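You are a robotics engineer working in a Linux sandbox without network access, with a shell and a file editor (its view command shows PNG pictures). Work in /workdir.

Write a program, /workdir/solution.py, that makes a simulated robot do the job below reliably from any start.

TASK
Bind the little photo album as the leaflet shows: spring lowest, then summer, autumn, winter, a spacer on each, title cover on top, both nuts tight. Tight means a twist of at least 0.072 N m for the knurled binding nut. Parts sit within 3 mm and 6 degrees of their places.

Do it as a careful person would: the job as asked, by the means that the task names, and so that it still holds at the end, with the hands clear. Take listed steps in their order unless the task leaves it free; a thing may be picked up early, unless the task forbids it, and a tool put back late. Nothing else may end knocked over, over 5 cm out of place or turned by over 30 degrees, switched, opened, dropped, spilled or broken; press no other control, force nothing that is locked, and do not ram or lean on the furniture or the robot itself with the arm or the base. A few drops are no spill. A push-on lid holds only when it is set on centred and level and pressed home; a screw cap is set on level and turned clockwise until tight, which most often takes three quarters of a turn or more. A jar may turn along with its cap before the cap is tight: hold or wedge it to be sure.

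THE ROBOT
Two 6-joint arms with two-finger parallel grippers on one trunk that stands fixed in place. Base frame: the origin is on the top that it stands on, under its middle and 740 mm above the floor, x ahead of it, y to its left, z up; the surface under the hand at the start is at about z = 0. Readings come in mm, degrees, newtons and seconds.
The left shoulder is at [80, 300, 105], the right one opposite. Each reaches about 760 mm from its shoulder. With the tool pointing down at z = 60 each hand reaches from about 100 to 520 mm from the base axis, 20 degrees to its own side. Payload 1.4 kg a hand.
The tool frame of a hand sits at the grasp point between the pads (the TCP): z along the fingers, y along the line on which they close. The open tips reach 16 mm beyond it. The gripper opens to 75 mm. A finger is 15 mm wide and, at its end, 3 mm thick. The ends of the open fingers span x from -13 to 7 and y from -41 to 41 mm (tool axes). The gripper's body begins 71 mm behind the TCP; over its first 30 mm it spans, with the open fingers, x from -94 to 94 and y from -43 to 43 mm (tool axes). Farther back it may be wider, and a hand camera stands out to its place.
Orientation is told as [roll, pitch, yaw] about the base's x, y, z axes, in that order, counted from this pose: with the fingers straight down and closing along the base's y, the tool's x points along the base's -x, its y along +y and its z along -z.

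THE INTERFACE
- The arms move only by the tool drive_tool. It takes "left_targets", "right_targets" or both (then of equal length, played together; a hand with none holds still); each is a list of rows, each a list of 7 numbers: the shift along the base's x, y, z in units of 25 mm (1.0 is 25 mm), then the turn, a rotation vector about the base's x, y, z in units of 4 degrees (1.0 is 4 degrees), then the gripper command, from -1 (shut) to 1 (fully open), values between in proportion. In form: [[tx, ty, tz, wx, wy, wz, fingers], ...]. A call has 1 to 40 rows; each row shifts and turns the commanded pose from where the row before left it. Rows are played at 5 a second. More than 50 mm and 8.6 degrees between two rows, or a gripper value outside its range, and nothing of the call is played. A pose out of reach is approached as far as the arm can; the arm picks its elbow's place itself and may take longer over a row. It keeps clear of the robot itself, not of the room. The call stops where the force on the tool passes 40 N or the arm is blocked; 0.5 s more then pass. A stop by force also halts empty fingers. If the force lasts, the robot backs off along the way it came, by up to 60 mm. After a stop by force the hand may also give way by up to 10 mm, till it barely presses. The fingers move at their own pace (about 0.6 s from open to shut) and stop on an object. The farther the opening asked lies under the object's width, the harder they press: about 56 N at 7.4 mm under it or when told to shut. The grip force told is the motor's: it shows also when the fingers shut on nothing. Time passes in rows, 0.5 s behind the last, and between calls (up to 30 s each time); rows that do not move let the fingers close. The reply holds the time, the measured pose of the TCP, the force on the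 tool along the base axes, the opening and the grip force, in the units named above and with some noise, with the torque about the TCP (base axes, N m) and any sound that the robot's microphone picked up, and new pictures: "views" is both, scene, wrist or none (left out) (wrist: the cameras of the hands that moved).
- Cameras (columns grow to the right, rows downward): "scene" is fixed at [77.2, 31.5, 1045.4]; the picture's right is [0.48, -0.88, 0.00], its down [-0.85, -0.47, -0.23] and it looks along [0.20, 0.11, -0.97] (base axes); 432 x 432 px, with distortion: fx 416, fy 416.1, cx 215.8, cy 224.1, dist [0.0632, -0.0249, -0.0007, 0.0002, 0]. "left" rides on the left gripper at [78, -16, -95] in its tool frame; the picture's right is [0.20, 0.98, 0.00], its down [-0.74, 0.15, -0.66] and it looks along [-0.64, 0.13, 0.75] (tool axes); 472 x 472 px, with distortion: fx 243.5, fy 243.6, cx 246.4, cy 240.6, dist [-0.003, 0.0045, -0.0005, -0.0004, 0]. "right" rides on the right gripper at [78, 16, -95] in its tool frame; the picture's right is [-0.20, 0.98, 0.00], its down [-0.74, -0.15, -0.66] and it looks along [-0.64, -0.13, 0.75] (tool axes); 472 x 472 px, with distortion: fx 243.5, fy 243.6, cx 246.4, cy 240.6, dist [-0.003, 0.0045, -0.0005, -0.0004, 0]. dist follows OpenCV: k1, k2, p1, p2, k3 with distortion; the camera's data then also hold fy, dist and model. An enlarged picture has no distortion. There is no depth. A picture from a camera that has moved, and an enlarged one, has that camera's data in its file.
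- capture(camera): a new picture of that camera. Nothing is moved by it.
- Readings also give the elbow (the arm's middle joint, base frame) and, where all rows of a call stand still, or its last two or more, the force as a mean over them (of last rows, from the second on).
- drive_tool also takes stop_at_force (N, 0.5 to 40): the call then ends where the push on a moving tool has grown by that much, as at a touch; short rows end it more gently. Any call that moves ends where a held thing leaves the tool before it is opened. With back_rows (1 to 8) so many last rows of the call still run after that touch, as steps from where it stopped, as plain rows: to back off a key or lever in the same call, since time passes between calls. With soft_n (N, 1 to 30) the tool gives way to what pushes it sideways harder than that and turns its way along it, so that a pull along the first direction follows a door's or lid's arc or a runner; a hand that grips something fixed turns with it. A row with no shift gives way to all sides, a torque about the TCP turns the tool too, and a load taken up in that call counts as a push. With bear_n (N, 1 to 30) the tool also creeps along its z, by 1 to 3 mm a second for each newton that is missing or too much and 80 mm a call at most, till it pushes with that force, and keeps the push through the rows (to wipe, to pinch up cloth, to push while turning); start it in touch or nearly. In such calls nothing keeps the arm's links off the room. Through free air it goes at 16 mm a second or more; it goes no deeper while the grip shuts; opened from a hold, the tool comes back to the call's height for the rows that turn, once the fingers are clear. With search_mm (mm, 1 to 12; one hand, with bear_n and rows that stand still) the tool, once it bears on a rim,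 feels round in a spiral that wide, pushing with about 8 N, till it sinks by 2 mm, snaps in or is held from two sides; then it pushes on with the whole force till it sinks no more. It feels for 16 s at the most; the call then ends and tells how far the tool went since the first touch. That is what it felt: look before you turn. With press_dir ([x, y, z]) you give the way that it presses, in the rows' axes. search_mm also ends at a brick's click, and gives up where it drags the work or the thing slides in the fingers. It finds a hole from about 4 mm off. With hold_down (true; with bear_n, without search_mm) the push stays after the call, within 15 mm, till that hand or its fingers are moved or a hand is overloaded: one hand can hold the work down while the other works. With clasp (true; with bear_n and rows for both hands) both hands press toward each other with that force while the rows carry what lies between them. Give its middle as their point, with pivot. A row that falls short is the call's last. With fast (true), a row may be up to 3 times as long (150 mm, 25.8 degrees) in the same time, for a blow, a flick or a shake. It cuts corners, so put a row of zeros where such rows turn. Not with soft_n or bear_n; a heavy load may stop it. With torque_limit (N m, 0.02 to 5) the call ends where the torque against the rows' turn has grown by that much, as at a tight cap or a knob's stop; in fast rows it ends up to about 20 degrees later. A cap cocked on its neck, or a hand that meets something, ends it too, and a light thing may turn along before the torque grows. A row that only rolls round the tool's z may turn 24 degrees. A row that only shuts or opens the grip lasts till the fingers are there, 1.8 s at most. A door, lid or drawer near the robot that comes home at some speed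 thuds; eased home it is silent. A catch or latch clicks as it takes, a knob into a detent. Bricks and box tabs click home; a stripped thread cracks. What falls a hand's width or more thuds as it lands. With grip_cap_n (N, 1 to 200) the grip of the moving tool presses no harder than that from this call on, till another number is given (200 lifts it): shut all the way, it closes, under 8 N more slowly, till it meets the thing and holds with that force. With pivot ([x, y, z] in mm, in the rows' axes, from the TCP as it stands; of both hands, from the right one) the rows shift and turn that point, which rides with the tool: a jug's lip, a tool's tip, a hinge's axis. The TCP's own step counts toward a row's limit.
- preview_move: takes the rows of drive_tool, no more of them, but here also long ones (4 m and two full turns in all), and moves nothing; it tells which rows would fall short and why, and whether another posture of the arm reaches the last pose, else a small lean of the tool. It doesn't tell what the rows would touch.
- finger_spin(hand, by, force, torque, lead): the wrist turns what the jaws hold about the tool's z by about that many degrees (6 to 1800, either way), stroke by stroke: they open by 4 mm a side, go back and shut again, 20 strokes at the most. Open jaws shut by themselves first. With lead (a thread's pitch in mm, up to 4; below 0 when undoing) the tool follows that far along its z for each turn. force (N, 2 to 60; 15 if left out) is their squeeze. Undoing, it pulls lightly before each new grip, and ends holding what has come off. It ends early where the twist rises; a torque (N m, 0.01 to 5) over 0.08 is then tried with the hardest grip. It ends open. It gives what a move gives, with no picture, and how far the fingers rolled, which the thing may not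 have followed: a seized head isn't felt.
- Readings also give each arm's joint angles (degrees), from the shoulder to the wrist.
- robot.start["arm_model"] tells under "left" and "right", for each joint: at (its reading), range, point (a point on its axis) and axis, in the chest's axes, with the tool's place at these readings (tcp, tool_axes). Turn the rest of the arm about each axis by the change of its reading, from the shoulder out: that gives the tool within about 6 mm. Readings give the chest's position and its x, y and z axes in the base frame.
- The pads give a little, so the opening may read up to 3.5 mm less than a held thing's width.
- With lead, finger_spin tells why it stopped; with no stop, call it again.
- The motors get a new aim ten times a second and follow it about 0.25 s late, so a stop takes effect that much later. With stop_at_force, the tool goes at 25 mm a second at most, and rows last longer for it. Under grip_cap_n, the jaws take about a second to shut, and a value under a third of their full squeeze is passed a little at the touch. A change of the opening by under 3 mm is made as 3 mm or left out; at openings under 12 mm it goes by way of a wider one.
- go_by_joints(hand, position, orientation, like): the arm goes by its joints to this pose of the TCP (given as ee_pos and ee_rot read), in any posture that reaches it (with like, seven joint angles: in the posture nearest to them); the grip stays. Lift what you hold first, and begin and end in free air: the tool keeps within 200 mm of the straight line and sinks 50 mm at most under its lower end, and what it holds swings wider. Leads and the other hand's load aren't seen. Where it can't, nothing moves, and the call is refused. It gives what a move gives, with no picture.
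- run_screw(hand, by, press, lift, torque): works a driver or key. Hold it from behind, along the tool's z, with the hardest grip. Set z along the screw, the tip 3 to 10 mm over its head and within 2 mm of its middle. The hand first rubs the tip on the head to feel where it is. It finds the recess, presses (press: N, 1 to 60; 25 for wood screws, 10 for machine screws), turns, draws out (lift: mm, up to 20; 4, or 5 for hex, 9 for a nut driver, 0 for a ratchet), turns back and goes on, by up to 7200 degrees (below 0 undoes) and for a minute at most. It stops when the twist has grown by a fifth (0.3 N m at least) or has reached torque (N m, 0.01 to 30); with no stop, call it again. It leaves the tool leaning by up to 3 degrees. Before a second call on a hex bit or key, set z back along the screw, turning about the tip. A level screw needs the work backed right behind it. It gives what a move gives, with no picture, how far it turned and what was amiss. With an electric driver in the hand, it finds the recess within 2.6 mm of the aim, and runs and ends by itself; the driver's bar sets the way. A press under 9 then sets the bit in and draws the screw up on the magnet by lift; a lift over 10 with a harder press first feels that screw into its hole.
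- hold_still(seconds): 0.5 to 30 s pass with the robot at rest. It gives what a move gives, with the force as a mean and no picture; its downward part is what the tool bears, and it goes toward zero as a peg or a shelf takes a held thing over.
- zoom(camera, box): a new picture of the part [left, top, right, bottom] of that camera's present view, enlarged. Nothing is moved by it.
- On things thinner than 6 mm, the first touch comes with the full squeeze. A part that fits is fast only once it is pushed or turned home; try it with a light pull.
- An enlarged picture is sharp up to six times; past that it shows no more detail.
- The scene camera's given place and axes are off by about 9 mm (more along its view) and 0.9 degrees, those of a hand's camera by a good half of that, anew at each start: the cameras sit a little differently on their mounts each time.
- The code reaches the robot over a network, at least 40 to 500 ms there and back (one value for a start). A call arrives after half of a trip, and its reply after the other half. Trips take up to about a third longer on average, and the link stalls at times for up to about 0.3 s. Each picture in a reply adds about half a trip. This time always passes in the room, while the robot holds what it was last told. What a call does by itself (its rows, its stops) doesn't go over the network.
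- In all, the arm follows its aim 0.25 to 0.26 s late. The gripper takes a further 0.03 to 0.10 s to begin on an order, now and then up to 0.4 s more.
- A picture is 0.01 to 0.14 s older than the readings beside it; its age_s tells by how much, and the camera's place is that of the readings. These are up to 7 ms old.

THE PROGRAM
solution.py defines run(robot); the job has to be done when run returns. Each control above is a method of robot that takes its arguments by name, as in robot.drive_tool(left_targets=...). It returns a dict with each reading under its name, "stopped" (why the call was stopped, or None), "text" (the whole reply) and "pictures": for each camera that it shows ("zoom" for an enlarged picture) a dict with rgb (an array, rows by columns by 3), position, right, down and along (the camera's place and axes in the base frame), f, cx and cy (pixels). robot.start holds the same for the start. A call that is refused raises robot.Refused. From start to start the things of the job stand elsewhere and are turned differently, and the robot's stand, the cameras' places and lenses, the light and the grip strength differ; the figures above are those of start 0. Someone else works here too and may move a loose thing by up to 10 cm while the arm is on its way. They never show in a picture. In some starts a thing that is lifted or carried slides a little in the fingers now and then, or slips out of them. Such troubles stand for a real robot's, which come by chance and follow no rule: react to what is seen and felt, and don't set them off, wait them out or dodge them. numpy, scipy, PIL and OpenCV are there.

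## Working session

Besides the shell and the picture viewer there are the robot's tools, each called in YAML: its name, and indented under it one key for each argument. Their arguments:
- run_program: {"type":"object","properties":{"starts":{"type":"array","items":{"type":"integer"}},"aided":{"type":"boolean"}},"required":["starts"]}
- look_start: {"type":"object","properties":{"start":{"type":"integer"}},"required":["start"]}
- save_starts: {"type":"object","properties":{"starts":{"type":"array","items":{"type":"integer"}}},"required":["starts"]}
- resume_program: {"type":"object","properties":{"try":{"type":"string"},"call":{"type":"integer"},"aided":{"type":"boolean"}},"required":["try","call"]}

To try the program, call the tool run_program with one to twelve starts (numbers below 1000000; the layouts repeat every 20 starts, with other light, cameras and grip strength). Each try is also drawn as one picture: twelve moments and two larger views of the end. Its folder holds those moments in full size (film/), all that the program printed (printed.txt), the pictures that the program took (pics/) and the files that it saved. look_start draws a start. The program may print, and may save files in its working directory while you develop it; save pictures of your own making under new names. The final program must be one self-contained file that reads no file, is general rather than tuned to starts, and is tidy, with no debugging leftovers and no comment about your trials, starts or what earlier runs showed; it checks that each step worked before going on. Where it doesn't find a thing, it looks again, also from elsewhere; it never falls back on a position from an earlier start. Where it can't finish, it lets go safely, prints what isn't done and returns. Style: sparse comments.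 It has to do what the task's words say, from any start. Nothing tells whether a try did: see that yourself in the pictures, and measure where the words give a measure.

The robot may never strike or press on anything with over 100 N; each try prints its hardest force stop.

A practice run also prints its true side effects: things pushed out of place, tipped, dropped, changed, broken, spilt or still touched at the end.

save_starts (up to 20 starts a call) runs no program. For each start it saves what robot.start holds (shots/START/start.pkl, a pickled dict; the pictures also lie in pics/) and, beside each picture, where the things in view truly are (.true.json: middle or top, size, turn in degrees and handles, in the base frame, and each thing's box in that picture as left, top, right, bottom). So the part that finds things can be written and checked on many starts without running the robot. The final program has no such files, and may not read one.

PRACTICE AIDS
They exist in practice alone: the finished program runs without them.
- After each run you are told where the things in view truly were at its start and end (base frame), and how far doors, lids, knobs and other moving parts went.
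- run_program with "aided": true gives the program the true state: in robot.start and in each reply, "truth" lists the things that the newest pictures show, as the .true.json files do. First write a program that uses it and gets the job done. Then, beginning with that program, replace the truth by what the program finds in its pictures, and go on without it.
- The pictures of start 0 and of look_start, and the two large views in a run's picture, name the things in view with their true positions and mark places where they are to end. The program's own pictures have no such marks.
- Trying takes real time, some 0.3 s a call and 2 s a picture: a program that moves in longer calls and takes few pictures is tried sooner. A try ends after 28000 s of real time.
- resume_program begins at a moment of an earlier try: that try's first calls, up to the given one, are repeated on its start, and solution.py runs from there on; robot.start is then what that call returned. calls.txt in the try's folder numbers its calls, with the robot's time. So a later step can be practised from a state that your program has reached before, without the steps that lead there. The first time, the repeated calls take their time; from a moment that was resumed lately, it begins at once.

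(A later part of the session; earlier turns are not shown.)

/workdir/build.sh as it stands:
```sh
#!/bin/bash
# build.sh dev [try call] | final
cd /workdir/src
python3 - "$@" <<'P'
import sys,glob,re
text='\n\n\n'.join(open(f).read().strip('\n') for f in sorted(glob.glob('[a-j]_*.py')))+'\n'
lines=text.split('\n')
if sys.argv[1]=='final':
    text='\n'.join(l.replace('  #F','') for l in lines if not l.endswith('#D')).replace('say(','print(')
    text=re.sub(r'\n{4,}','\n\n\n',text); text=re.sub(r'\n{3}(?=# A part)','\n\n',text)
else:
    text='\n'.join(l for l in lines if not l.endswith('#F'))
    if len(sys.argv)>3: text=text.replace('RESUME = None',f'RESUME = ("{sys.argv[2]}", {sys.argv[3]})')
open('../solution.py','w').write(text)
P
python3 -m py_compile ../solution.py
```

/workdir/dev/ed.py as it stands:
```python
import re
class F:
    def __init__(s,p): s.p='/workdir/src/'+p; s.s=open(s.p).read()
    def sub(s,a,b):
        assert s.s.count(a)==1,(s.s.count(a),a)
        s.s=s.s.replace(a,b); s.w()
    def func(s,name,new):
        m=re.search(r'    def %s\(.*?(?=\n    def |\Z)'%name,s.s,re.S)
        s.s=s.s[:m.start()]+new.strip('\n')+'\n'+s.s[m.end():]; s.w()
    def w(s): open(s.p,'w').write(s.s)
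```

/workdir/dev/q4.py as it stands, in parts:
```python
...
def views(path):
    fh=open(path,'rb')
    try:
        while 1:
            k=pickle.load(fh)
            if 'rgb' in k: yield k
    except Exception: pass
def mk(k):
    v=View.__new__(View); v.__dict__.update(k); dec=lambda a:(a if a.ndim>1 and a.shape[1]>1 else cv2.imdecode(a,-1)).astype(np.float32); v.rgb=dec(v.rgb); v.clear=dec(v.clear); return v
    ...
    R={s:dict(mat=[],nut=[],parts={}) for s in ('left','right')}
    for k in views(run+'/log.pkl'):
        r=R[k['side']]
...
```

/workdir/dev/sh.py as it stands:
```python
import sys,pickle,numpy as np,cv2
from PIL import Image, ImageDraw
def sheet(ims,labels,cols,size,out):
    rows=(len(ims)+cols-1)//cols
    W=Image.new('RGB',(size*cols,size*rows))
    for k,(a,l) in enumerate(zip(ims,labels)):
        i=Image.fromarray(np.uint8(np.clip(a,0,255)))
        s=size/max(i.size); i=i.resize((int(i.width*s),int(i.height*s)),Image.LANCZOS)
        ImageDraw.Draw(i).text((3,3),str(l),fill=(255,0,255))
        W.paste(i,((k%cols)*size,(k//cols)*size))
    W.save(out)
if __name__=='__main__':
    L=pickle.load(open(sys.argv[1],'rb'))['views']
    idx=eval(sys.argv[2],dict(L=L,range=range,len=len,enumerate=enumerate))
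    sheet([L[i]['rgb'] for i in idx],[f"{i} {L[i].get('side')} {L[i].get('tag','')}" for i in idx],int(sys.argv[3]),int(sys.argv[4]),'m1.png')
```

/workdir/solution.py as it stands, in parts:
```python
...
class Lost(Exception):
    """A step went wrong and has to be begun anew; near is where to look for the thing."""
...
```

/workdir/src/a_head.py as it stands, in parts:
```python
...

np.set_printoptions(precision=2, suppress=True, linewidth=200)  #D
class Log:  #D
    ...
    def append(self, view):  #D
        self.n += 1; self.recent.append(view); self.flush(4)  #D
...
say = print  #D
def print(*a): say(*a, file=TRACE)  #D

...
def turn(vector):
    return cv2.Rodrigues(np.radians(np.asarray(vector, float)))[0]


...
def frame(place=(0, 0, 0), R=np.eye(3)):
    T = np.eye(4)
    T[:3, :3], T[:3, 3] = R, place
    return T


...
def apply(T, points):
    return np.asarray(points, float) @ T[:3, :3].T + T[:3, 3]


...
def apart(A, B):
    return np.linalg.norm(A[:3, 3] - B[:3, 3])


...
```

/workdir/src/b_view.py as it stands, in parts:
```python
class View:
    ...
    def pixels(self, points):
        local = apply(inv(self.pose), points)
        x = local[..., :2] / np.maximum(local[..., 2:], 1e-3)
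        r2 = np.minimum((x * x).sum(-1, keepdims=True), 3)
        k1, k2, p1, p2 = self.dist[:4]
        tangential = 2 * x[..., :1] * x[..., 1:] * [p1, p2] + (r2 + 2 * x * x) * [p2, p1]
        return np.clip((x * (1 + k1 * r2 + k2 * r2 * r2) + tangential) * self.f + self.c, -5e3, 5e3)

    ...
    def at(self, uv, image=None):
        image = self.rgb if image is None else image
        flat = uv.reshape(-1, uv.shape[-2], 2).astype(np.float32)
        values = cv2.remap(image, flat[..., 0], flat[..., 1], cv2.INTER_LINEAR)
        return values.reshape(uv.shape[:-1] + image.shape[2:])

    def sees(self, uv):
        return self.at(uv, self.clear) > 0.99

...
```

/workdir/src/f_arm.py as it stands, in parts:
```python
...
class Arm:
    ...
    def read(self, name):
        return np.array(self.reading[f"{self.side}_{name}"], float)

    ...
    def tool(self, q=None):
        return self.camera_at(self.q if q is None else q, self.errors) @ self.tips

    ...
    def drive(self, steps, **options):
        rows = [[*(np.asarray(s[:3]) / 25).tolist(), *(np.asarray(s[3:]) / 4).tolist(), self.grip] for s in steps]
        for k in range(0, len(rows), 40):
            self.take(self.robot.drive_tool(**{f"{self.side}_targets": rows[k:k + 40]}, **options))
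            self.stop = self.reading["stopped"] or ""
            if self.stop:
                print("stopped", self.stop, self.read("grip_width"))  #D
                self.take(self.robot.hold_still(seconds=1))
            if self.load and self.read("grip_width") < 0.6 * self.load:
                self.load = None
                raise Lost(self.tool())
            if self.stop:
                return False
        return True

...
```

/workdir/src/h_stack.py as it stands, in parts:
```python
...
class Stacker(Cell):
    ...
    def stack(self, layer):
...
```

View /workdir/dev/m1.png

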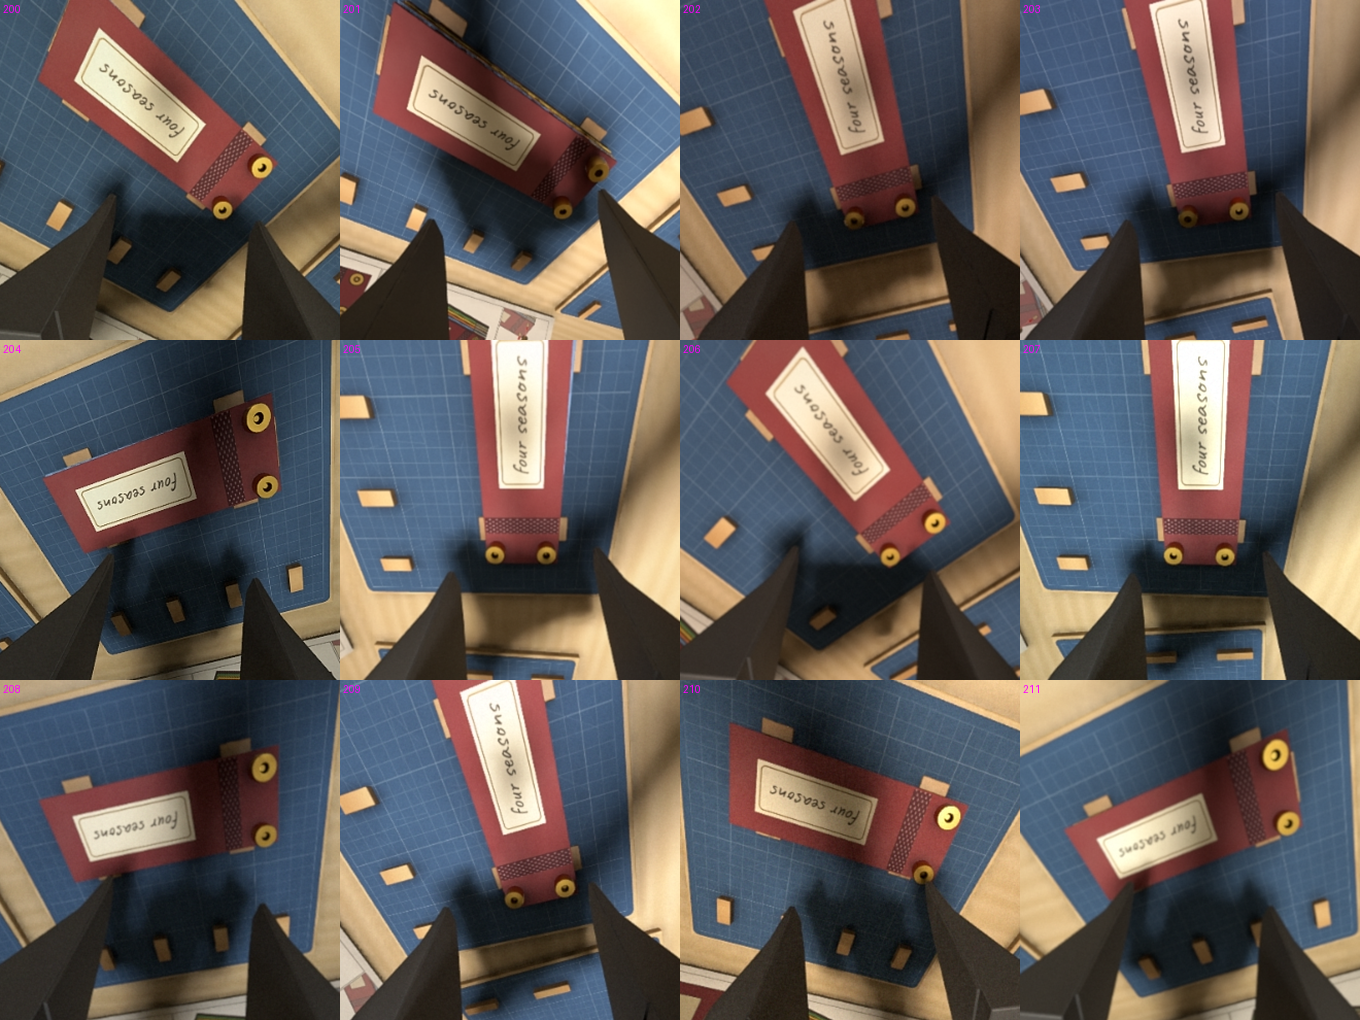

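```bash
cd /workdir/dev; cat > e.py <<'E'
from ed import F
f=F('f_arm.py')
f.sub('''                self.load = None
                raise Lost(self.tool())''','''                say(f"What the {self.side} hand held has slipped out; looking for it.")
                self.load = None
                raise Lost(self.tool())''')
E
python3 e.py; cd ..; ./build.sh final; diff solution.py dev/final_051.py; cp solution.py dev/final_052.py
```

```text
743d742
<                 print(f"What the {self.side} hand held has slipped out; looking for it.")
```

run_program:
  starts: [212,213,214,215,216,217,218,219,322,323,325,329]

```text
start 212: the program ran to its end; ended at 1358 s after 755 calls; force stops 0; side effects: none; picture: runs/052_start212/film.png
truly, at the start (base frame, mm): green album page middle [337.0, -66.0, 20.0], turned -92.0 degrees; spacer strip middle [417.0, 271.0, 19.0], turned -90.0 degrees; yellow album page middle [384.0, 456.0, 20.0], turned -86.0 degrees; spacer strip middle [417.0, 213.0, 19.0], turned -90.0 degrees; orange album page middle [424.0, -68.0, 20.0], turned -92.0 degrees; spacer strip middle [417.0, 155.0, 19.0], turned -90.0 degrees; blue album page middle [297.0, 449.0, 20.0], turned -86.0 degrees; spacer strip middle [417.0, 97.0, 19.0], turned -90.0 degrees; title cover middle [210.0, 443.0, 19.0], turned -86.0 degrees; knurled binding nut middle [233.0, 5.0, 15.0], turned -35.0 degrees; knurled binding nut middle [216.0, -123.0, 15.0], turned 73.0 degrees; blue craft board middle [337.0, -66.0, 9.0], turned -92.0 degrees; blue craft board middle [297.0, 449.0, 9.0], turned -86.0 degrees; blue craft board middle [342.0, 184.0, 9.0], turned -90.0 degrees; back cover middle [302.0, 184.0, 26.0], turned -90.0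 degrees
truly, at the end (base frame, mm): green album page middle [302.0, 184.0, 14.0], turned -90.0 degrees; blue album page middle [301.0, 184.0, 29.0], turned -90.0 degrees; title cover middle [303.0, 185.0, 33.0], turned -89.0 degrees; knurled binding nut middle [321.0, 247.0, 41.0], turned 2.0 degrees; knurled binding nut middle [283.0, 247.0, 41.0], turned 118.0 degrees; blue craft board middle [297.0, 449.0, 9.0], turned -86.0 degrees; blue craft board middle [337.0, -66.0, 9.0], turned -92.0 degrees; back cover middle [303.0, 184.0, 26.0], turned -90.0 degrees; blue craft board middle [343.0, 184.0, 9.0], turned -90.0 degrees
The album is bound and both nuts are tight.

start 213: the program ran to its end; ended at 1312 s after 704 calls; force stops 0; side effects: none; picture: runs/052_start213/film.png
truly, at the start (base frame, mm): green album page middle [328.0, -349.0, 20.0], turned -88.0 degrees; yellow album page middle [439.0, 196.0, 20.0], turned -83.0 degrees; spacer strip middle [417.0, -70.0, 19.0], turned -90.0 degrees; orange album page middle [415.0, -346.0, 20.0], turned -88.0 degrees; spacer strip middle [417.0, -128.0, 19.0], turned -90.0 degrees; blue album page middle [352.0, 186.0, 20.0], turned -83.0 degrees; spacer strip middle [417.0, -186.0, 19.0], turned -90.0 degrees; title cover middle [266.0, 175.0, 19.0], turned -83.0 degrees; knurled binding nut middle [220.0, -289.0, 15.0], turned 162.0 degrees; knurled binding nut middle [212.0, -410.0, 15.0], turned 159.0 degrees; blue craft board middle [352.0, 186.0, 9.0], turned -83.0 degrees; blue craft board middle [328.0, -349.0, 9.0], turned -88.0 degrees; blue craft board middle [342.0, -99.0, 9.0], turned -90.0 degrees; back cover middle [302.0, -99.0, 26.0], turned -90.0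 degrees; leaflet middle [607.0, -99.0, 133.0], turned -90.0 degrees
truly, at the end (base frame, mm): green album page middle [303.0, -98.0, 14.0], turned -90.0 degrees; spacer strip middle [303.0, -35.0, 15.0], turned -90.0 degrees; yellow album page middle [302.0, -98.0, 19.0], turned -90.0 degrees; spacer strip middle [302.0, -35.0, 20.0], turned -90.0 degrees; orange album page middle [303.0, -98.0, 24.0], turned -90.0 degrees; spacer strip middle [302.0, -35.0, 25.0], turned -90.0 degrees; blue album page middle [302.0, -98.0, 29.0], turned -91.0 degrees; spacer strip middle [302.0, -35.0, 30.0], turned -90.0 degrees; title cover middle [302.0, -97.0, 33.0], turned -90.0 degrees; knurled binding nut middle [322.0, -35.0, 41.0], turned -65.0 degrees; knurled binding nut middle [284.0, -35.0, 41.0], turned -34.0 degrees; blue craft board middle [352.0, 186.0, 9.0], turned -83.0 degrees; blue craft board middle [328.0, -349.0, 9.0], turned -88.0 degrees; back cover middle [303.0, -98.0, 26.0], turned -90.0 degrees
The album is bound and both nuts are tight.

start 214: the program ran to its end; ended at 894 s after 478 calls; force stops 0; side effects: none; picture: runs/052_start214/film.png
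truly, at the start (base frame, mm): green album page middle [342.0, -415.0, 20.0], turned -90.0 degrees; spacer strip middle [417.0, -83.0, 19.0], turned -90.0 degrees; yellow album page middle [381.0, 133.0, 20.0], turned -72.0 degrees; spacer strip middle [417.0, -141.0, 19.0], turned -90.0 degrees; orange album page middle [429.0, -415.0, 20.0], turned -90.0 degrees; spacer strip middle [417.0, -199.0, 19.0], turned -90.0 degrees; blue album page middle [299.0, 106.0, 20.0], turned -72.0 degrees; spacer strip middle [417.0, -257.0, 19.0], turned -90.0 degrees; title cover middle [216.0, 78.0, 19.0], turned -72.0 degrees; knurled binding nut middle [466.0, -508.0, 6.0], turned -36.0 degrees; knurled binding nut middle [309.0, -512.0, 7.0], turned -2.0 degrees; blue craft board middle [299.0, 106.0, 9.0], turned -72.0 degrees; blue craft board middle [342.0, -415.0, 9.0], turned -90.0 degrees; blue craft board middle [342.0, -170.0, 9.0], turned -90.0 degrees; back cover middle [302.0, -170.0, 26.0], turned -90.0 degrees; leaflet middle [607.0, -170.0, 133.0], turned -90.0 degrees
truly, at the end (base frame, mm): green album page middle [302.0, -170.0, 15.0], turned -90.0 degrees; spacer strip middle [303.0, -107.0, 15.0], turned -90.0 degrees; yellow album page middle [302.0, -170.0, 19.0], turned -91.0 degrees; spacer strip middle [302.0, -107.0, 20.0], turned -90.0 degrees; orange album page middle [301.0, -170.0, 24.0], turned -91.0 degrees; spacer strip middle [302.0, -107.0, 25.0], turned -91.0 degrees; blue album page middle [302.0, -170.0, 29.0], turned -90.0 degrees; spacer strip middle [417.0, -257.0, 19.0], turned -90.0 degrees; title cover middle [216.0, 79.0, 19.0], turned -72.0 degrees; knurled binding nut middle [466.0, -508.0, 6.0], turned -36.0 degrees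; knurled binding nut middle [309.0, -512.0, 7.0], turned -2.0 degrees; blue craft board middle [299.0, 106.0, 9.0], turned -72.0 degrees; blue craft board middle [342.0, -415.0, 9.0], turned -90.0 degrees; back cover middle [302.0, -170.0, 26.0], turned -90.0 degrees; blue craft board middle [342.0, -170.0, 9.0], turned -90.0 degrees
Not done: layer 8 (spacer), layer 9 (title), nut 1, nut 2, last check - the spacer could not be put on

start 215: the program ran to its end; ended at 1325 s after 715 calls; force stops 0; side effects: none; picture: runs/052_start215/film.png
truly, at the start (base frame, mm): green album page middle [306.0, -406.0, 20.0], turned -95.0 degrees; spacer strip middle [417.0, -83.0, 19.0], turned -90.0 degrees; yellow album page middle [403.0, 79.0, 20.0], turned -90.0 degrees; spacer strip middle [417.0, -141.0, 19.0], turned -90.0 degrees; orange album page middle [392.0, -413.0, 20.0], turned -95.0 degrees; spacer strip middle [417.0, -199.0, 19.0], turned -90.0 degrees; blue album page middle [316.0, 79.0, 20.0], turned -90.0 degrees; spacer strip middle [417.0, -257.0, 19.0], turned -90.0 degrees; title cover middle [229.0, 79.0, 19.0], turned -90.0 degrees; knurled binding nut middle [211.0, -347.0, 15.0], turned -116.0 degrees; knurled binding nut middle [258.0, -501.0, 6.0], turned -61.0 degrees; blue craft board middle [342.0, -170.0, 9.0], turned -90.0 degrees; blue craft board middle [306.0, -406.0, 9.0], turned -95.0 degrees; back cover middle [302.0, -170.0, 26.0], turned -90.0 degrees; blue craft board middle [316.0, 79.0, 9.0], turned -90.0 degrees; leaflet middle [607.0, -170.0, 133.0], turned -90.0 degrees
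truly, at the end (base frame, mm): green album page middle [304.0, -168.0, 14.0], turned -90.0 degrees; spacer strip middle [304.0, -105.0, 15.0], turned -90.0 degrees; yellow album page middle [303.0, -168.0, 19.0], turned -90.0 degrees; spacer strip middle [304.0, -105.0, 20.0], turned -90.0 degrees; orange album page middle [303.0, -168.0, 24.0], turned -90.0 degrees; spacer strip middle [303.0, -105.0, 25.0], turned -90.0 degrees; blue album page middle [303.0, -168.0, 29.0], turned -91.0 degrees; spacer strip middle [303.0, -105.0, 30.0], turned -91.0 degrees; title cover middle [303.0, -168.0, 33.0], turned -90.0 degrees; knurled binding nut middle [285.0, -105.0, 41.0], turned 23.0 degrees; knurled binding nut middle [323.0, -105.0, 41.0], turned 138.0 degrees; blue craft board middle [306.0, -406.0, 9.0], turned -95.0 degrees; blue craft board middle [316.0, 79.0, 9.0], turned -90.0 degrees; back cover middle [303.0, -168.0, 26.0], turned -91.0 degrees; blue craft board middle [343.0, -168.0, 9.0], turned -90.0 degrees
The album is bound and both nuts are tight.

start 216: the program ran to its end; ended at 1369 s after 743 calls; force stops 0; side effects: none; picture: runs/052_start216/film.png
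truly, at the start (base frame, mm): green album page middle [342.0, -415.0, 20.0], turned -90.0 degrees; spacer strip middle [417.0, -83.0, 19.0], turned -90.0 degrees; yellow album page middle [403.0, 99.0, 20.0], turned -97.0 degrees; spacer strip middle [417.0, -141.0, 19.0], turned -90.0 degrees; orange album page middle [429.0, -415.0, 20.0], turned -90.0 degrees; spacer strip middle [417.0, -199.0, 19.0], turned -90.0 degrees; blue album page middle [317.0, 109.0, 20.0], turned -97.0 degrees; spacer strip middle [417.0, -257.0, 19.0], turned -90.0 degrees; title cover middle [231.0, 119.0, 19.0], turned -97.0 degrees; knurled binding nut middle [282.0, -509.0, 6.0], turned 2.0 degrees; knurled binding nut middle [233.0, -385.0, 15.0], turned -165.0 degrees; blue craft board middle [317.0, 109.0, 9.0], turned -97.0 degrees; blue craft board middle [342.0, -415.0, 9.0], turned -90.0 degrees; blue craft board middle [342.0, -170.0, 9.0], turned -90.0 degrees; back cover middle [302.0, -170.0, 26.0], turned -90.0 degrees; leaflet middle [607.0, -170.0, 133.0], turned -90.0 degrees
truly, at the end (base frame, mm): green album page middle [304.0, -168.0, 14.0], turned -89.0 degrees; spacer strip middle [303.0, -106.0, 15.0], turned -90.0 degrees; yellow album page middle [304.0, -168.0, 19.0], turned -89.0 degrees; spacer strip middle [303.0, -105.0, 20.0], turned -89.0 degrees; orange album page middle [304.0, -168.0, 24.0], turned -89.0 degrees; spacer strip middle [303.0, -105.0, 25.0], turned -89.0 degrees; blue album page middle [303.0, -168.0, 29.0], turned -89.0 degrees; spacer strip middle [302.0, -105.0, 30.0], turned -90.0 degrees; title cover middle [303.0, -168.0, 33.0], turned -89.0 degrees; knurled binding nut middle [284.0, -105.0, 41.0], turned -40.0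 degrees; knurled binding nut middle [322.0, -105.0, 41.0], turned -37.0 degrees; blue craft board middle [342.0, -415.0, 9.0], turned -90.0 degrees; blue craft board middle [317.0, 109.0, 9.0], turned -97.0 degrees; back cover middle [303.0, -168.0, 26.0], turned -90.0 degrees; blue craft board middle [343.0, -169.0, 9.0], turned -90.0 degrees
The album is bound and both nuts are tight.

start 217: the program ran to its end; ended at 1292 s after 698 calls; force stops 0; side effects: none; picture: runs/052_start217/film.png
truly, at the start (base frame, mm): green album page middle [342.0, -415.0, 20.0], turned -90.0 degrees; spacer strip middle [417.0, -83.0, 19.0], turned -90.0 degrees; yellow album page middle [433.0, 120.0, 20.0], turned -90.0 degrees; spacer strip middle [417.0, -141.0, 19.0], turned -90.0 degrees; orange album page middle [429.0, -415.0, 20.0], turned -90.0 degrees; spacer strip middle [417.0, -199.0, 19.0], turned -90.0 degrees; blue album page middle [346.0, 120.0, 20.0], turned -90.0 degrees; spacer strip middle [417.0, -257.0, 19.0], turned -90.0 degrees; title cover middle [259.0, 121.0, 19.0], turned -90.0 degrees; knurled binding nut middle [235.0, -454.0, 15.0], turned 95.0 degrees; knurled binding nut middle [283.0, -498.0, 15.0], turned 0.0 degrees; blue craft board middle [346.0, 120.0, 9.0], turned -90.0 degrees; blue craft board middle [342.0, -415.0, 9.0], turned -90.0 degrees; blue craft board middle [342.0, -170.0, 9.0], turned -90.0 degrees; back cover middle [302.0, -170.0, 26.0], turned -90.0 degrees; leaflet middle [604.0, -162.0, 133.0], turned -89.0 degrees
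truly, at the end (base frame, mm): green album page middle [303.0, -169.0, 14.0], turned -90.0 degrees; spacer strip middle [303.0, -106.0, 15.0], turned -90.0 degrees; yellow album page middle [302.0, -169.0, 19.0], turned -91.0 degrees; spacer strip middle [304.0, -106.0, 20.0], turned -91.0 degrees; orange album page middle [302.0, -169.0, 24.0], turned -91.0 degrees; spacer strip middle [303.0, -106.0, 25.0], turned -91.0 degrees; blue album page middle [302.0, -169.0, 29.0], turned -91.0 degrees; spacer strip middle [303.0, -106.0, 30.0], turned -90.0 degrees; title cover middle [303.0, -169.0, 33.0], turned -90.0 degrees; knurled binding nut middle [322.0, -106.0, 41.0], turned -123.0 degrees; knurled binding nut middle [284.0, -106.0, 41.0], turned 135.0 degrees; blue craft board middle [346.0, 120.0, 9.0], turned -90.0 degrees; blue craft board middle [342.0, -415.0, 9.0], turned -90.0 degrees; back cover middle [303.0, -169.0, 26.0], turned -90.0 degrees; blue craft board middle [343.0, -169.0, 9.0], turned -90.0 degrees
The album is bound and both nuts are tight.

start 218: the program ran to its end; ended at 1246 s after 692 calls; force stops 0; side effects: none; picture: runs/052_start218/film.png
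truly, at the start (base frame, mm): green album page middle [332.0, -351.0, 20.0], turned -91.0 degrees; yellow album page middle [428.0, 203.0, 20.0], turned -74.0 degrees; spacer strip middle [417.0, -70.0, 19.0], turned -90.0 degrees; orange album page middle [419.0, -352.0, 20.0], turned -91.0 degrees; spacer strip middle [417.0, -128.0, 19.0], turned -90.0 degrees; blue album page middle [345.0, 179.0, 20.0], turned -74.0 degrees; spacer strip middle [417.0, -186.0, 19.0], turned -90.0 degrees; title cover middle [261.0, 155.0, 19.0], turned -74.0 degrees; knurled binding nut middle [214.0, -293.0, 15.0], turned -175.0 degrees; knurled binding nut middle [235.0, -425.0, 15.0], turned -95.0 degrees; blue craft board middle [345.0, 179.0, 9.0], turned -74.0 degrees; blue craft board middle [332.0, -351.0, 9.0], turned -91.0 degrees; blue craft board middle [342.0, -99.0, 9.0], turned -90.0 degrees; back cover middle [302.0, -99.0, 26.0], turned -90.0 degrees; leaflet middle [607.0, -99.0, 133.0], turned -90.0 degrees
truly, at the end (base frame, mm): green album page middle [304.0, -98.0, 14.0], turned -90.0 degrees; spacer strip middle [302.0, -36.0, 15.0], turned -90.0 degrees; yellow album page middle [303.0, -98.0, 19.0], turned -90.0 degrees; spacer strip middle [303.0, -36.0, 20.0], turned -90.0 degrees; orange album page middle [303.0, -99.0, 24.0], turned -90.0 degrees; spacer strip middle [303.0, -36.0, 25.0], turned -90.0 degrees; blue album page middle [302.0, -98.0, 29.0], turned -90.0 degrees; spacer strip middle [302.0, -36.0, 30.0], turned -90.0 degrees; title cover middle [302.0, -98.0, 33.0], turned -90.0 degrees; knurled binding nut middle [322.0, -36.0, 41.0], turned -9.0 degrees; knurled binding nut middle [284.0, -36.0, 41.0], turned 75.0 degrees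; blue craft board middle [332.0, -351.0, 9.0], turned -91.0 degrees; blue craft board middle [345.0, 179.0, 9.0], turned -74.0 degrees; back cover middle [303.0, -99.0, 26.0], turned -90.0 degrees; blue craft board middle [342.0, -98.0, 9.0], turned -90.0 degrees
The album is bound and both nuts are tight.

start 219: the program ran to its end; ended at 1335 s after 739 calls; force stops 0; side effects: none; picture: runs/052_start219/film.png
truly, at the start (base frame, mm): green album page middle [337.0, -67.0, 20.0], turned -85.0 degrees; spacer strip middle [417.0, 271.0, 19.0], turned -90.0 degrees; yellow album page middle [446.0, 472.0, 20.0], turned -84.0 degrees; spacer strip middle [417.0, 213.0, 19.0], turned -90.0 degrees; orange album page middle [423.0, -60.0, 20.0], turned -85.0 degrees; spacer strip middle [417.0, 155.0, 19.0], turned -90.0 degrees; blue album page middle [359.0, 462.0, 20.0], turned -84.0 degrees; spacer strip middle [417.0, 97.0, 19.0], turned -90.0 degrees; title cover middle [273.0, 452.0, 19.0], turned -84.0 degrees; knurled binding nut middle [268.0, -149.0, 15.0], turned -90.0 degrees; knurled binding nut middle [211.0, 1.0, 15.0], turned -21.0 degrees; blue craft board middle [342.0, 184.0, 9.0], turned -90.0 degrees; back cover middle [302.0, 184.0, 26.0], turned -90.0 degrees; blue craft board middle [337.0, -67.0, 9.0], turned -85.0 degrees; blue craft board middle [359.0, 462.0, 9.0], turned -84.0 degrees; leaflet middle [607.0, 184.0, 133.0], turned -90.0 degrees
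truly, at the end (base frame, mm): green album page middle [303.0, 184.0, 14.0], turned -90.0 degrees; yellow album page middle [303.0, 184.0, 19.0], turned -89.0 degrees; orange album page middle [303.0, 184.0, 24.0], turned -89.0 degrees; blue album page middle [302.0, 184.0, 29.0], turned -89.0 degrees; title cover middle [303.0, 185.0, 33.0], turned -89.0 degrees; knurled binding nut middle [283.0, 247.0, 41.0], turned 87.0 degrees; knurled binding nut middle [321.0, 247.0, 41.0], turned -174.0 degrees; blue craft board middle [337.0, -67.0, 9.0], turned -85.0 degrees; blue craft board middle [359.0, 462.0, 9.0], turned -84.0 degrees; back cover middle [302.0, 184.0, 26.0], turned -90.0 degrees; blue craft board middle [342.0, 184.0, 9.0], turned -90.0 degrees
The album is bound and both nuts are tight.

start 322: the program ran to its end; ended at 1336 s after 729 calls; force stops 0; side effects: none; picture: runs/052_start322/film.png
truly, at the start (base frame, mm): green album page middle [341.0, -417.0, 20.0], turned -92.0 degrees; spacer strip middle [417.0, -83.0, 19.0], turned -90.0 degrees; yellow album page middle [411.0, 123.0, 20.0], turned -86.0 degrees; spacer strip middle [417.0, -141.0, 19.0], turned -90.0 degrees; orange album page middle [428.0, -421.0, 20.0], turned -92.0 degrees; spacer strip middle [417.0, -199.0, 19.0], turned -90.0 degrees; blue album page middle [324.0, 117.0, 20.0], turned -86.0 degrees; spacer strip middle [417.0, -257.0, 19.0], turned -90.0 degrees; title cover middle [238.0, 111.0, 19.0], turned -86.0 degrees; knurled binding nut middle [288.0, -513.0, 6.0], turned -5.0 degrees; knurled binding nut middle [257.0, -469.0, 15.0], turned -58.0 degrees; blue craft board middle [324.0, 117.0, 9.0], turned -86.0 degrees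; blue craft board middle [341.0, -417.0, 9.0], turned -92.0 degrees; blue craft board middle [342.0, -170.0, 9.0], turned -90.0 degrees; back cover middle [302.0, -170.0, 26.0], turned -90.0 degrees; leaflet middle [607.0, -170.0, 133.0], turned -90.0 degrees
truly, at the end (base frame, mm): green album page middle [303.0, -169.0, 14.0], turned -90.0 degrees; spacer strip middle [302.0, -106.0, 15.0], turned -90.0 degrees; yellow album page middle [302.0, -169.0, 19.0], turned -90.0 degrees; spacer strip middle [303.0, -107.0, 20.0], turned -90.0 degrees; orange album page middle [303.0, -170.0, 24.0], turned -90.0 degrees; spacer strip middle [302.0, -106.0, 25.0], turned -90.0 degrees; blue album page middle [302.0, -169.0, 29.0], turned -91.0 degrees; spacer strip middle [302.0, -106.0, 30.0], turned -90.0 degrees; title cover middle [302.0, -169.0, 33.0], turned -90.0 degrees; knurled binding nut middle [284.0, -106.0, 41.0], turned -3.0 degrees; knurled binding nut middle [322.0, -106.0, 41.0], turned 93.0 degrees; blue craft board middle [324.0, 117.0, 9.0], turned -86.0 degrees; blue craft board middle [342.0, -417.0, 9.0], turned -92.0 degrees; back cover middle [303.0, -169.0, 26.0], turned -90.0 degrees; blue craft board middle [342.0, -169.0, 9.0], turned -90.0 degrees
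The album is bound and both nuts are tight.

start 323: the program ran to its end; ended at 2044 s after 866 calls; force stops 0; side effects: none; picture: runs/052_start323/film.png
truly, at the start (base frame, mm): green album page middle [342.0, -415.0, 20.0], turned -90.0 degrees; spacer strip middle [417.0, -83.0, 19.0], turned -90.0 degrees; yellow album page middle [447.0, 130.0, 20.0], turned -80.0 degrees; spacer strip middle [417.0, -141.0, 19.0], turned -90.0 degrees; orange album page middle [429.0, -415.0, 20.0], turned -90.0 degrees; spacer strip middle [417.0, -199.0, 19.0], turned -90.0 degrees; blue album page middle [361.0, 115.0, 20.0], turned -80.0 degrees; spacer strip middle [417.0, -257.0, 19.0], turned -90.0 degrees; title cover middle [275.0, 100.0, 19.0], turned -80.0 degrees; knurled binding nut middle [279.0, -500.0, 15.0], turned 120.0 degrees; knurled binding nut middle [207.0, -506.0, 6.0], turned 92.0 degrees; blue craft board middle [361.0, 115.0, 9.0], turned -80.0 degrees; blue craft board middle [342.0, -415.0, 9.0], turned -90.0 degrees; blue craft board middle [342.0, -170.0, 9.0], turned -90.0 degrees; back cover middle [302.0, -170.0, 26.0], turned -90.0 degrees; leaflet middle [607.0, -170.0, 133.0], turned -90.0 degrees
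truly, at the end (base frame, mm): green album page middle [302.0, -168.0, 14.0], turned -90.0 degrees; spacer strip middle [301.0, -105.0, 15.0], turned -90.0 degrees; yellow album page middle [302.0, -168.0, 19.0], turned -90.0 degrees; spacer strip middle [302.0, -106.0, 20.0], turned -90.0 degrees; orange album page middle [302.0, -169.0, 24.0], turned -90.0 degrees; spacer strip middle [302.0, -105.0, 25.0], turned -90.0 degrees; blue album page middle [301.0, -168.0, 29.0], turned -90.0 degrees; spacer strip middle [302.0, -105.0, 30.0], turned -90.0 degrees; title cover middle [301.0, -168.0, 33.0], turned -90.0 degrees; knurled binding nut middle [321.0, -105.0, 41.0], turned -94.0 degrees; knurled binding nut middle [283.0, -106.0, 41.0], turned 85.0 degrees; blue craft board middle [344.0, -414.0, 9.0], turned -90.0 degrees; blue craft board middle [361.0, 115.0, 9.0], turned -80.0 degrees; back cover middle [302.0, -169.0, 26.0], turned -90.0 degrees; blue craft board middle [342.0, -169.0, 9.0], turned -90.0 degrees
The album is bound and both nuts are tight.

start 325: the program ran to its end; ended at 1708 s after 887 calls; force stops 0; side effects: none; picture: runs/052_start325/film.png
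truly, at the start (base frame, mm): green album page middle [342.0, -344.0, 20.0], turned -90.0 degrees; spacer strip middle [417.0, -12.0, 19.0], turned -90.0 degrees; yellow album page middle [450.0, 185.0, 20.0], turned -93.0 degrees; spacer strip middle [417.0, -70.0, 19.0], turned -90.0 degrees; orange album page middle [429.0, -344.0, 20.0], turned -90.0 degrees; spacer strip middle [417.0, -128.0, 19.0], turned -90.0 degrees; blue album page middle [363.0, 190.0, 20.0], turned -93.0 degrees; spacer strip middle [417.0, -186.0, 19.0], turned -90.0 degrees; title cover middle [277.0, 195.0, 19.0], turned -93.0 degrees; knurled binding nut middle [245.0, -438.0, 6.0], turned 2.0 degrees; knurled binding nut middle [209.0, -393.0, 6.0], turned 87.0 degrees; blue craft board middle [363.0, 190.0, 9.0], turned -93.0 degrees; blue craft board middle [342.0, -344.0, 9.0], turned -90.0 degrees; blue craft board middle [342.0, -99.0, 9.0], turned -90.0 degrees; back cover middle [302.0, -99.0, 26.0], turned -90.0 degrees; leaflet middle [607.0, -99.0, 133.0], turned -90.0 degrees
truly, at the end (base frame, mm): green album page middle [302.0, -97.0, 14.0], turned -90.0 degrees; spacer strip middle [302.0, -35.0, 15.0], turned -90.0 degrees; yellow album page middle [302.0, -98.0, 19.0], turned -90.0 degrees; spacer strip middle [302.0, -35.0, 20.0], turned -90.0 degrees; orange album page middle [301.0, -98.0, 24.0], turned -90.0 degrees; spacer strip middle [301.0, -35.0, 25.0], turned -91.0 degrees; blue album page middle [302.0, -98.0, 29.0], turned -90.0 degrees; spacer strip middle [301.0, -35.0, 30.0], turned -90.0 degrees; title cover middle [302.0, -97.0, 33.0], turned -90.0 degrees; knurled binding nut middle [321.0, -35.0, 41.0], turned -75.0 degrees; knurled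 binding nut middle [283.0, -35.0, 41.0], turned -163.0 degrees; blue craft board middle [342.0, -344.0, 9.0], turned -90.0 degrees; blue craft board middle [363.0, 190.0, 9.0], turned -93.0 degrees; back cover middle [302.0, -98.0, 26.0], turned -90.0 degrees; blue craft board middle [342.0, -98.0, 9.0], turned -90.0 degrees
The album is bound and both nuts are tight.

start 329: the program ran to its end; ended at 1488 s after 752 calls; force stops 0; side effects: none; picture: runs/052_start329/film.png
truly, at the start (base frame, mm): green album page middle [342.0, -415.0, 20.0], turned -90.0 degrees; spacer strip middle [417.0, -83.0, 19.0], turned -90.0 degrees; yellow album page middle [400.0, 82.0, 20.0], turned -84.0 degrees; spacer strip middle [417.0, -141.0, 19.0], turned -90.0 degrees; orange album page middle [429.0, -415.0, 20.0], turned -90.0 degrees; spacer strip middle [417.0, -199.0, 19.0], turned -90.0 degrees; blue album page middle [314.0, 74.0, 20.0], turned -84.0 degrees; spacer strip middle [417.0, -257.0, 19.0], turned -90.0 degrees; title cover middle [227.0, 65.0, 19.0], turned -84.0 degrees; knurled binding nut middle [263.0, -486.0, 15.0], turned -29.0 degrees; blue craft board middle [342.0, -415.0, 9.0], turned -90.0 degrees; blue craft board middle [342.0, -170.0, 9.0], turned -90.0 degrees; back cover middle [302.0, -170.0, 26.0], turned -90.0 degrees; blue craft board middle [314.0, 74.0, 9.0], turned -84.0 degrees; leaflet middle [607.0, -170.0, 133.0], turned -90.0 degrees
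truly, at the end (base frame, mm): green album page middle [303.0, -169.0, 14.0], turned -89.0 degrees; spacer strip middle [302.0, -106.0, 15.0], turned -89.0 degrees; yellow album page middle [303.0, -169.0, 19.0], turned -90.0 degrees; spacer strip middle [302.0, -106.0, 20.0], turned -90.0 degrees; orange album page middle [303.0, -169.0, 24.0], turned -90.0 degrees; spacer strip middle [302.0, -106.0, 25.0], turned -90.0 degrees; blue album page middle [302.0, -169.0, 29.0], turned -90.0 degrees; spacer strip middle [302.0, -106.0, 30.0], turned -89.0 degrees; title cover middle [302.0, -169.0, 33.0], turned -90.0 degrees; knurled binding nut middle [321.0, -106.0, 41.0], turned 140.0 degrees; knurled binding nut middle [283.0, -106.0, 41.0], turned -90.0 degrees; blue craft board middle [342.0, -415.0, 9.0], turned -90.0 degrees; blue craft board middle [314.0, 74.0, 9.0], turned -84.0 degrees; back cover middle [303.0, -169.0, 26.0], turned -90.0 degrees; blue craft board middle [342.0, -169.0, 9.0], turned -90.0 degrees
The album is bound and both nuts are tight.
```

```bash
cd /workdir; ls runs/052_start214/pics | grep png | sort -n | tail -45 | tr '\n' ' '; cd dev; cat > last.py <<'E'
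import sys,glob,cv2,numpy as np
from sh import sheet
P=sorted(glob.glob(f'../runs/{sys.argv[1]}/pics/*.png'),key=lambda s:int(s.split('/')[-1].split('_')[0]))
P=eval('P'+sys.argv[2])
sheet([cv2.imread(p)[...,::-1].astype(np.float32) for p in P],[p.split('/')[-1][:-4] for p in P],int(sys.argv[3]),int(sys.argv[4]),'m1.png')
E
python3 last.py 052_start214 "[-24:]" 6 250
```

```text
312_right.png 321_zoom.png 322_right.png 327_right.png 328_zoom.png 336_left.png 338_zoom.png 341_zoom.png 344_zoom.png 348_zoom.png 349_left.png 355_zoom.png 356_left.png 364_zoom.png 365_left.png 369_left.png 370_zoom.png 378_right.png 380_zoom.png 385_right.png 389_right.png 391_zoom.png 400_zoom.png 406_zoom.png 408_zoom.png 419_left.png 422_left.png 428_right.png 430_zoom.png 436_zoom.png 443_zoom.png 449_right.png 451_right.png 458_left.png 463_left.png 470_right.png 478_left.png 480_left.png 487_right.png 494_left.png 501_right.png 503_zoom.png 507_zoom.png 514_zoom.png 518_zoom.png 
```

View /workdir/dev/m1.png

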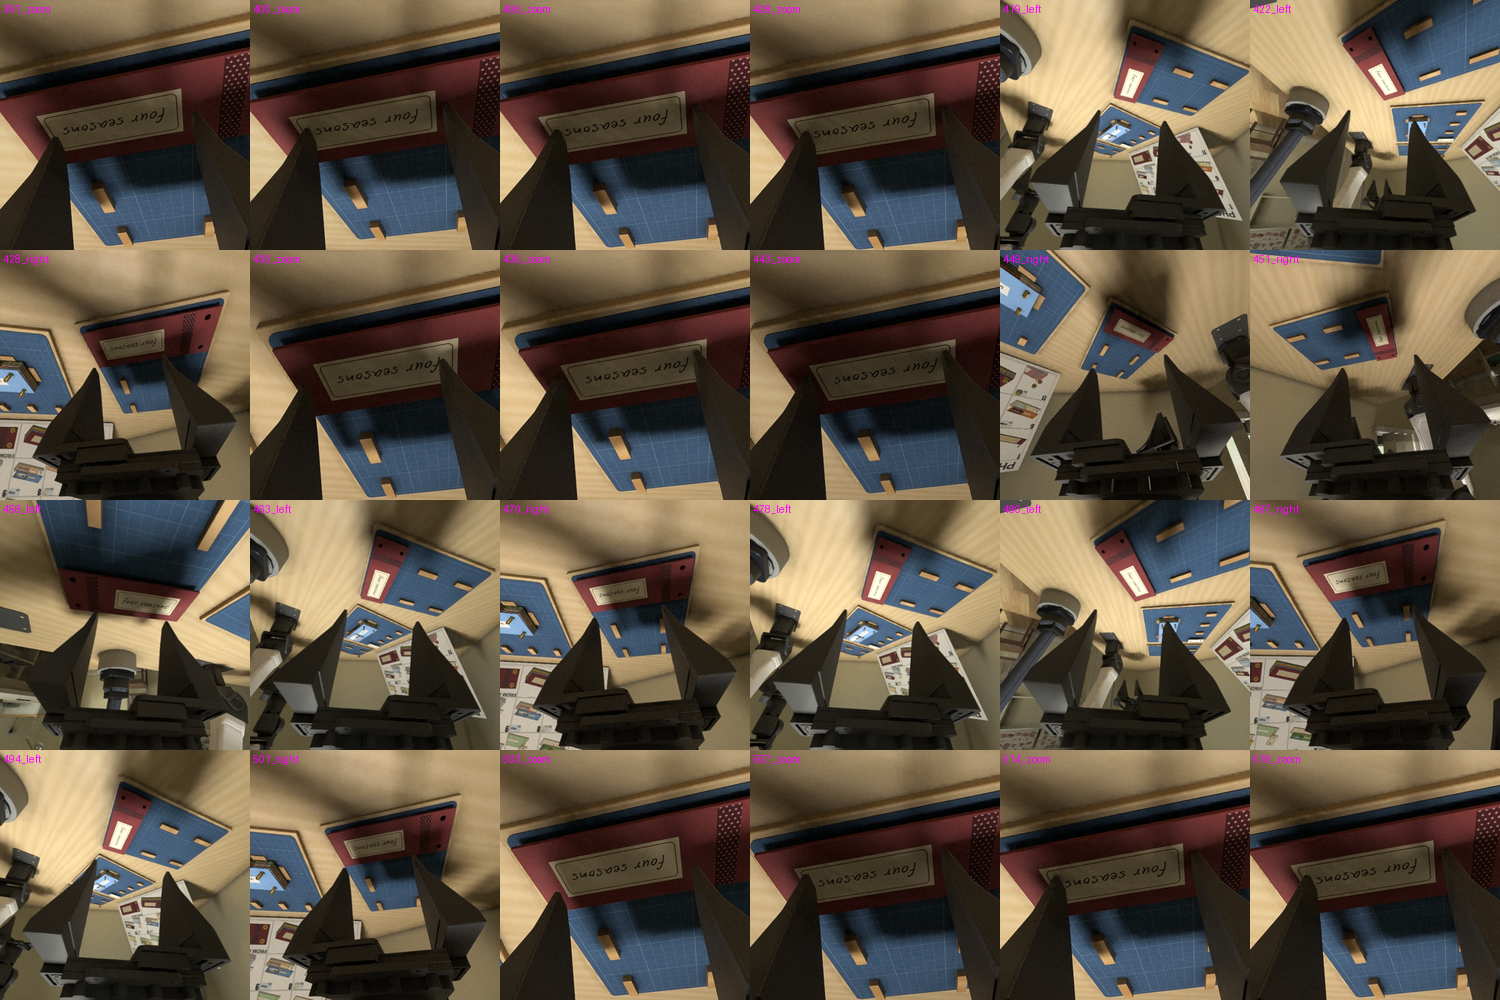

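```bash
cd /workdir/dev; cat > q13.py <<'E'
from q4 import *
def rough(view,pose):
    x,y=np.meshgrid(np.arange(-14,14.1,.5),np.arange(-8,8.1,.5))
    uv=view.pixels(apply(pose,np.stack([x,y,0*x],-1)))
    light=cv2.GaussianBlur(np.log(view.at(uv).mean(2)+10),(0,0),1)
    dark=cv2.morphologyEx(light,cv2.MORPH_CLOSE,np.ones((13,13),np.uint8))-light
    s=view.sees(uv)
    return np.percentile(dark*s,85),s.mean(),light
T,Fa,H=[],[],[]
for run in sorted(glob.glob('../runs/04[179]_start*')):
    for k in views(run+'/log.pkl'):
        cs=[c for c in k.get('calls',[]) if c[0] in('spacer','title') and c[-1][1]>0.82 and c[4] and c[-1][0][2,3]<27]
        if not cs: continue
        v=mk(k)
        for c in cs:
            p=c[-1][0]
            if c[0]=='title': p=p@frame((0,-75,0),turn((0,0,90)))
            r,s,im=rough(v,p)
            if s>.8: (T if c[0]=='spacer' else Fa).append((r,apart(v.pose,p)/v.zoom,run[8:],k['n'],im))
for n,A in(('true',T),('label',Fa)):
    a=np.array([x[:2] for x in A]); print(n,len(a),np.percentile(a[:,0],[0,1,5,25,50,75,95,99,100]).round(3))
T.sort(key=lambda x:-x[0]); Fa.sort(key=lambda x:x[0])
sel=T[:16]+Fa[:16]
sheet([cv2.resize(np.repeat(np.clip(np.exp(x[4]-x[4].max())*230,0,255)[...,None],3,2),(120,120)) for x in sel],[f'{x[0]:.3f} {x[1]:.0f}' for x in sel],8,120,'m1.png')
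E
sed -i 's/precision=2/precision=3/' ../src/a_head.py; python3 q13.py; sed -i 's/precision=3/precision=2/' ../src/a_head.py; cat ../runs/04[179]_*/trace.txt | grep "   refit" | python3 -c "
import sys,re,numpy as np
v=np.array([eval(re.search(r'\(\[(.*?)\]',l)[1]) for l in sys.stdin if re.search(r'\(\[(.*?)\]',l)]); s=np.prod(np.maximum(v,.1),1)**(1/3); print(len(v),np.sort(s)[:25].round(2),np.sort(v[s>.65,2])[:20])"
```

```text
true 628 [0.002 0.002 0.004 0.012 0.02  0.029 0.056 0.133 0.199]
label 103 [0.03  0.061 0.096 0.143 0.164 0.199 0.239 0.261 0.263]
1042 [0.21 0.62 0.68 0.71 0.72 0.72 0.72 0.72 0.74 0.75 0.76 0.76 0.76 0.77
 0.77 0.78 0.79 0.79 0.79 0.79 0.81 0.81 0.81 0.82 0.82] [0.41 0.45 0.45 0.46 0.47 0.48 0.48 0.5  0.5  0.51 0.52 0.53 0.54 0.54
 0.56 0.56 0.56 0.57 0.58 0.58]
```

View /workdir/dev/m1.png

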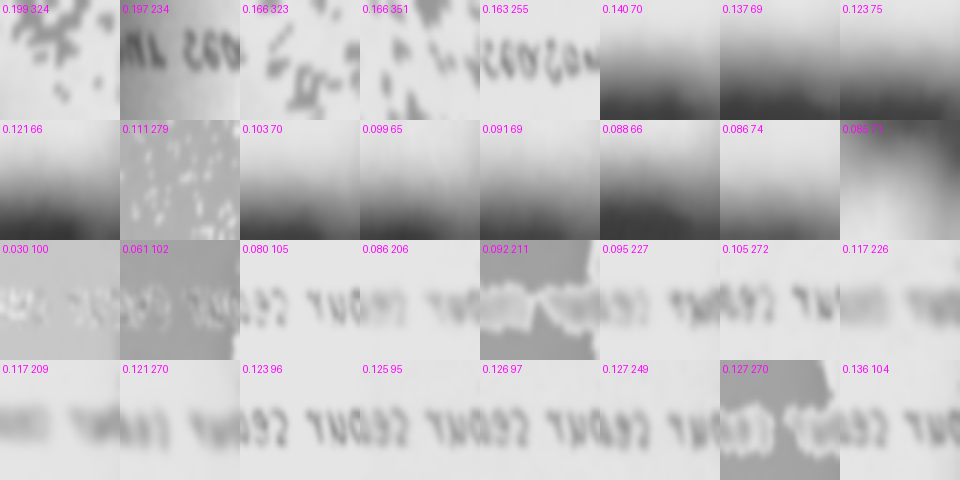

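```bash
cd /workdir/dev; python3 - <<'E'
s=open('q13.py').read()
s=s.replace("np.arange(-8,8.1,.5))","np.arange(-9,9.1,.5))").replace("np.percentile(dark*s,85)","np.percentile((dark*s)[8:-8,6:-6],85)")
s=s.replace("        v=mk(k)\n","        v=mk(k)\n        if '049' in run and (v.rgb[...,1]>225).mean()>.002: continue\n")
open('q13.py','w').write(s)
E
sed -i 's/precision=2/precision=3/' ../src/a_head.py; python3 q13.py; sed -i 's/precision=3/precision=2/' ../src/a_head.py
```

```text
true 500 [0.    0.    0.001 0.006 0.012 0.019 0.034 0.045 0.243]
label 83 [0.104 0.114 0.137 0.177 0.203 0.245 0.307 0.333 0.365]
```

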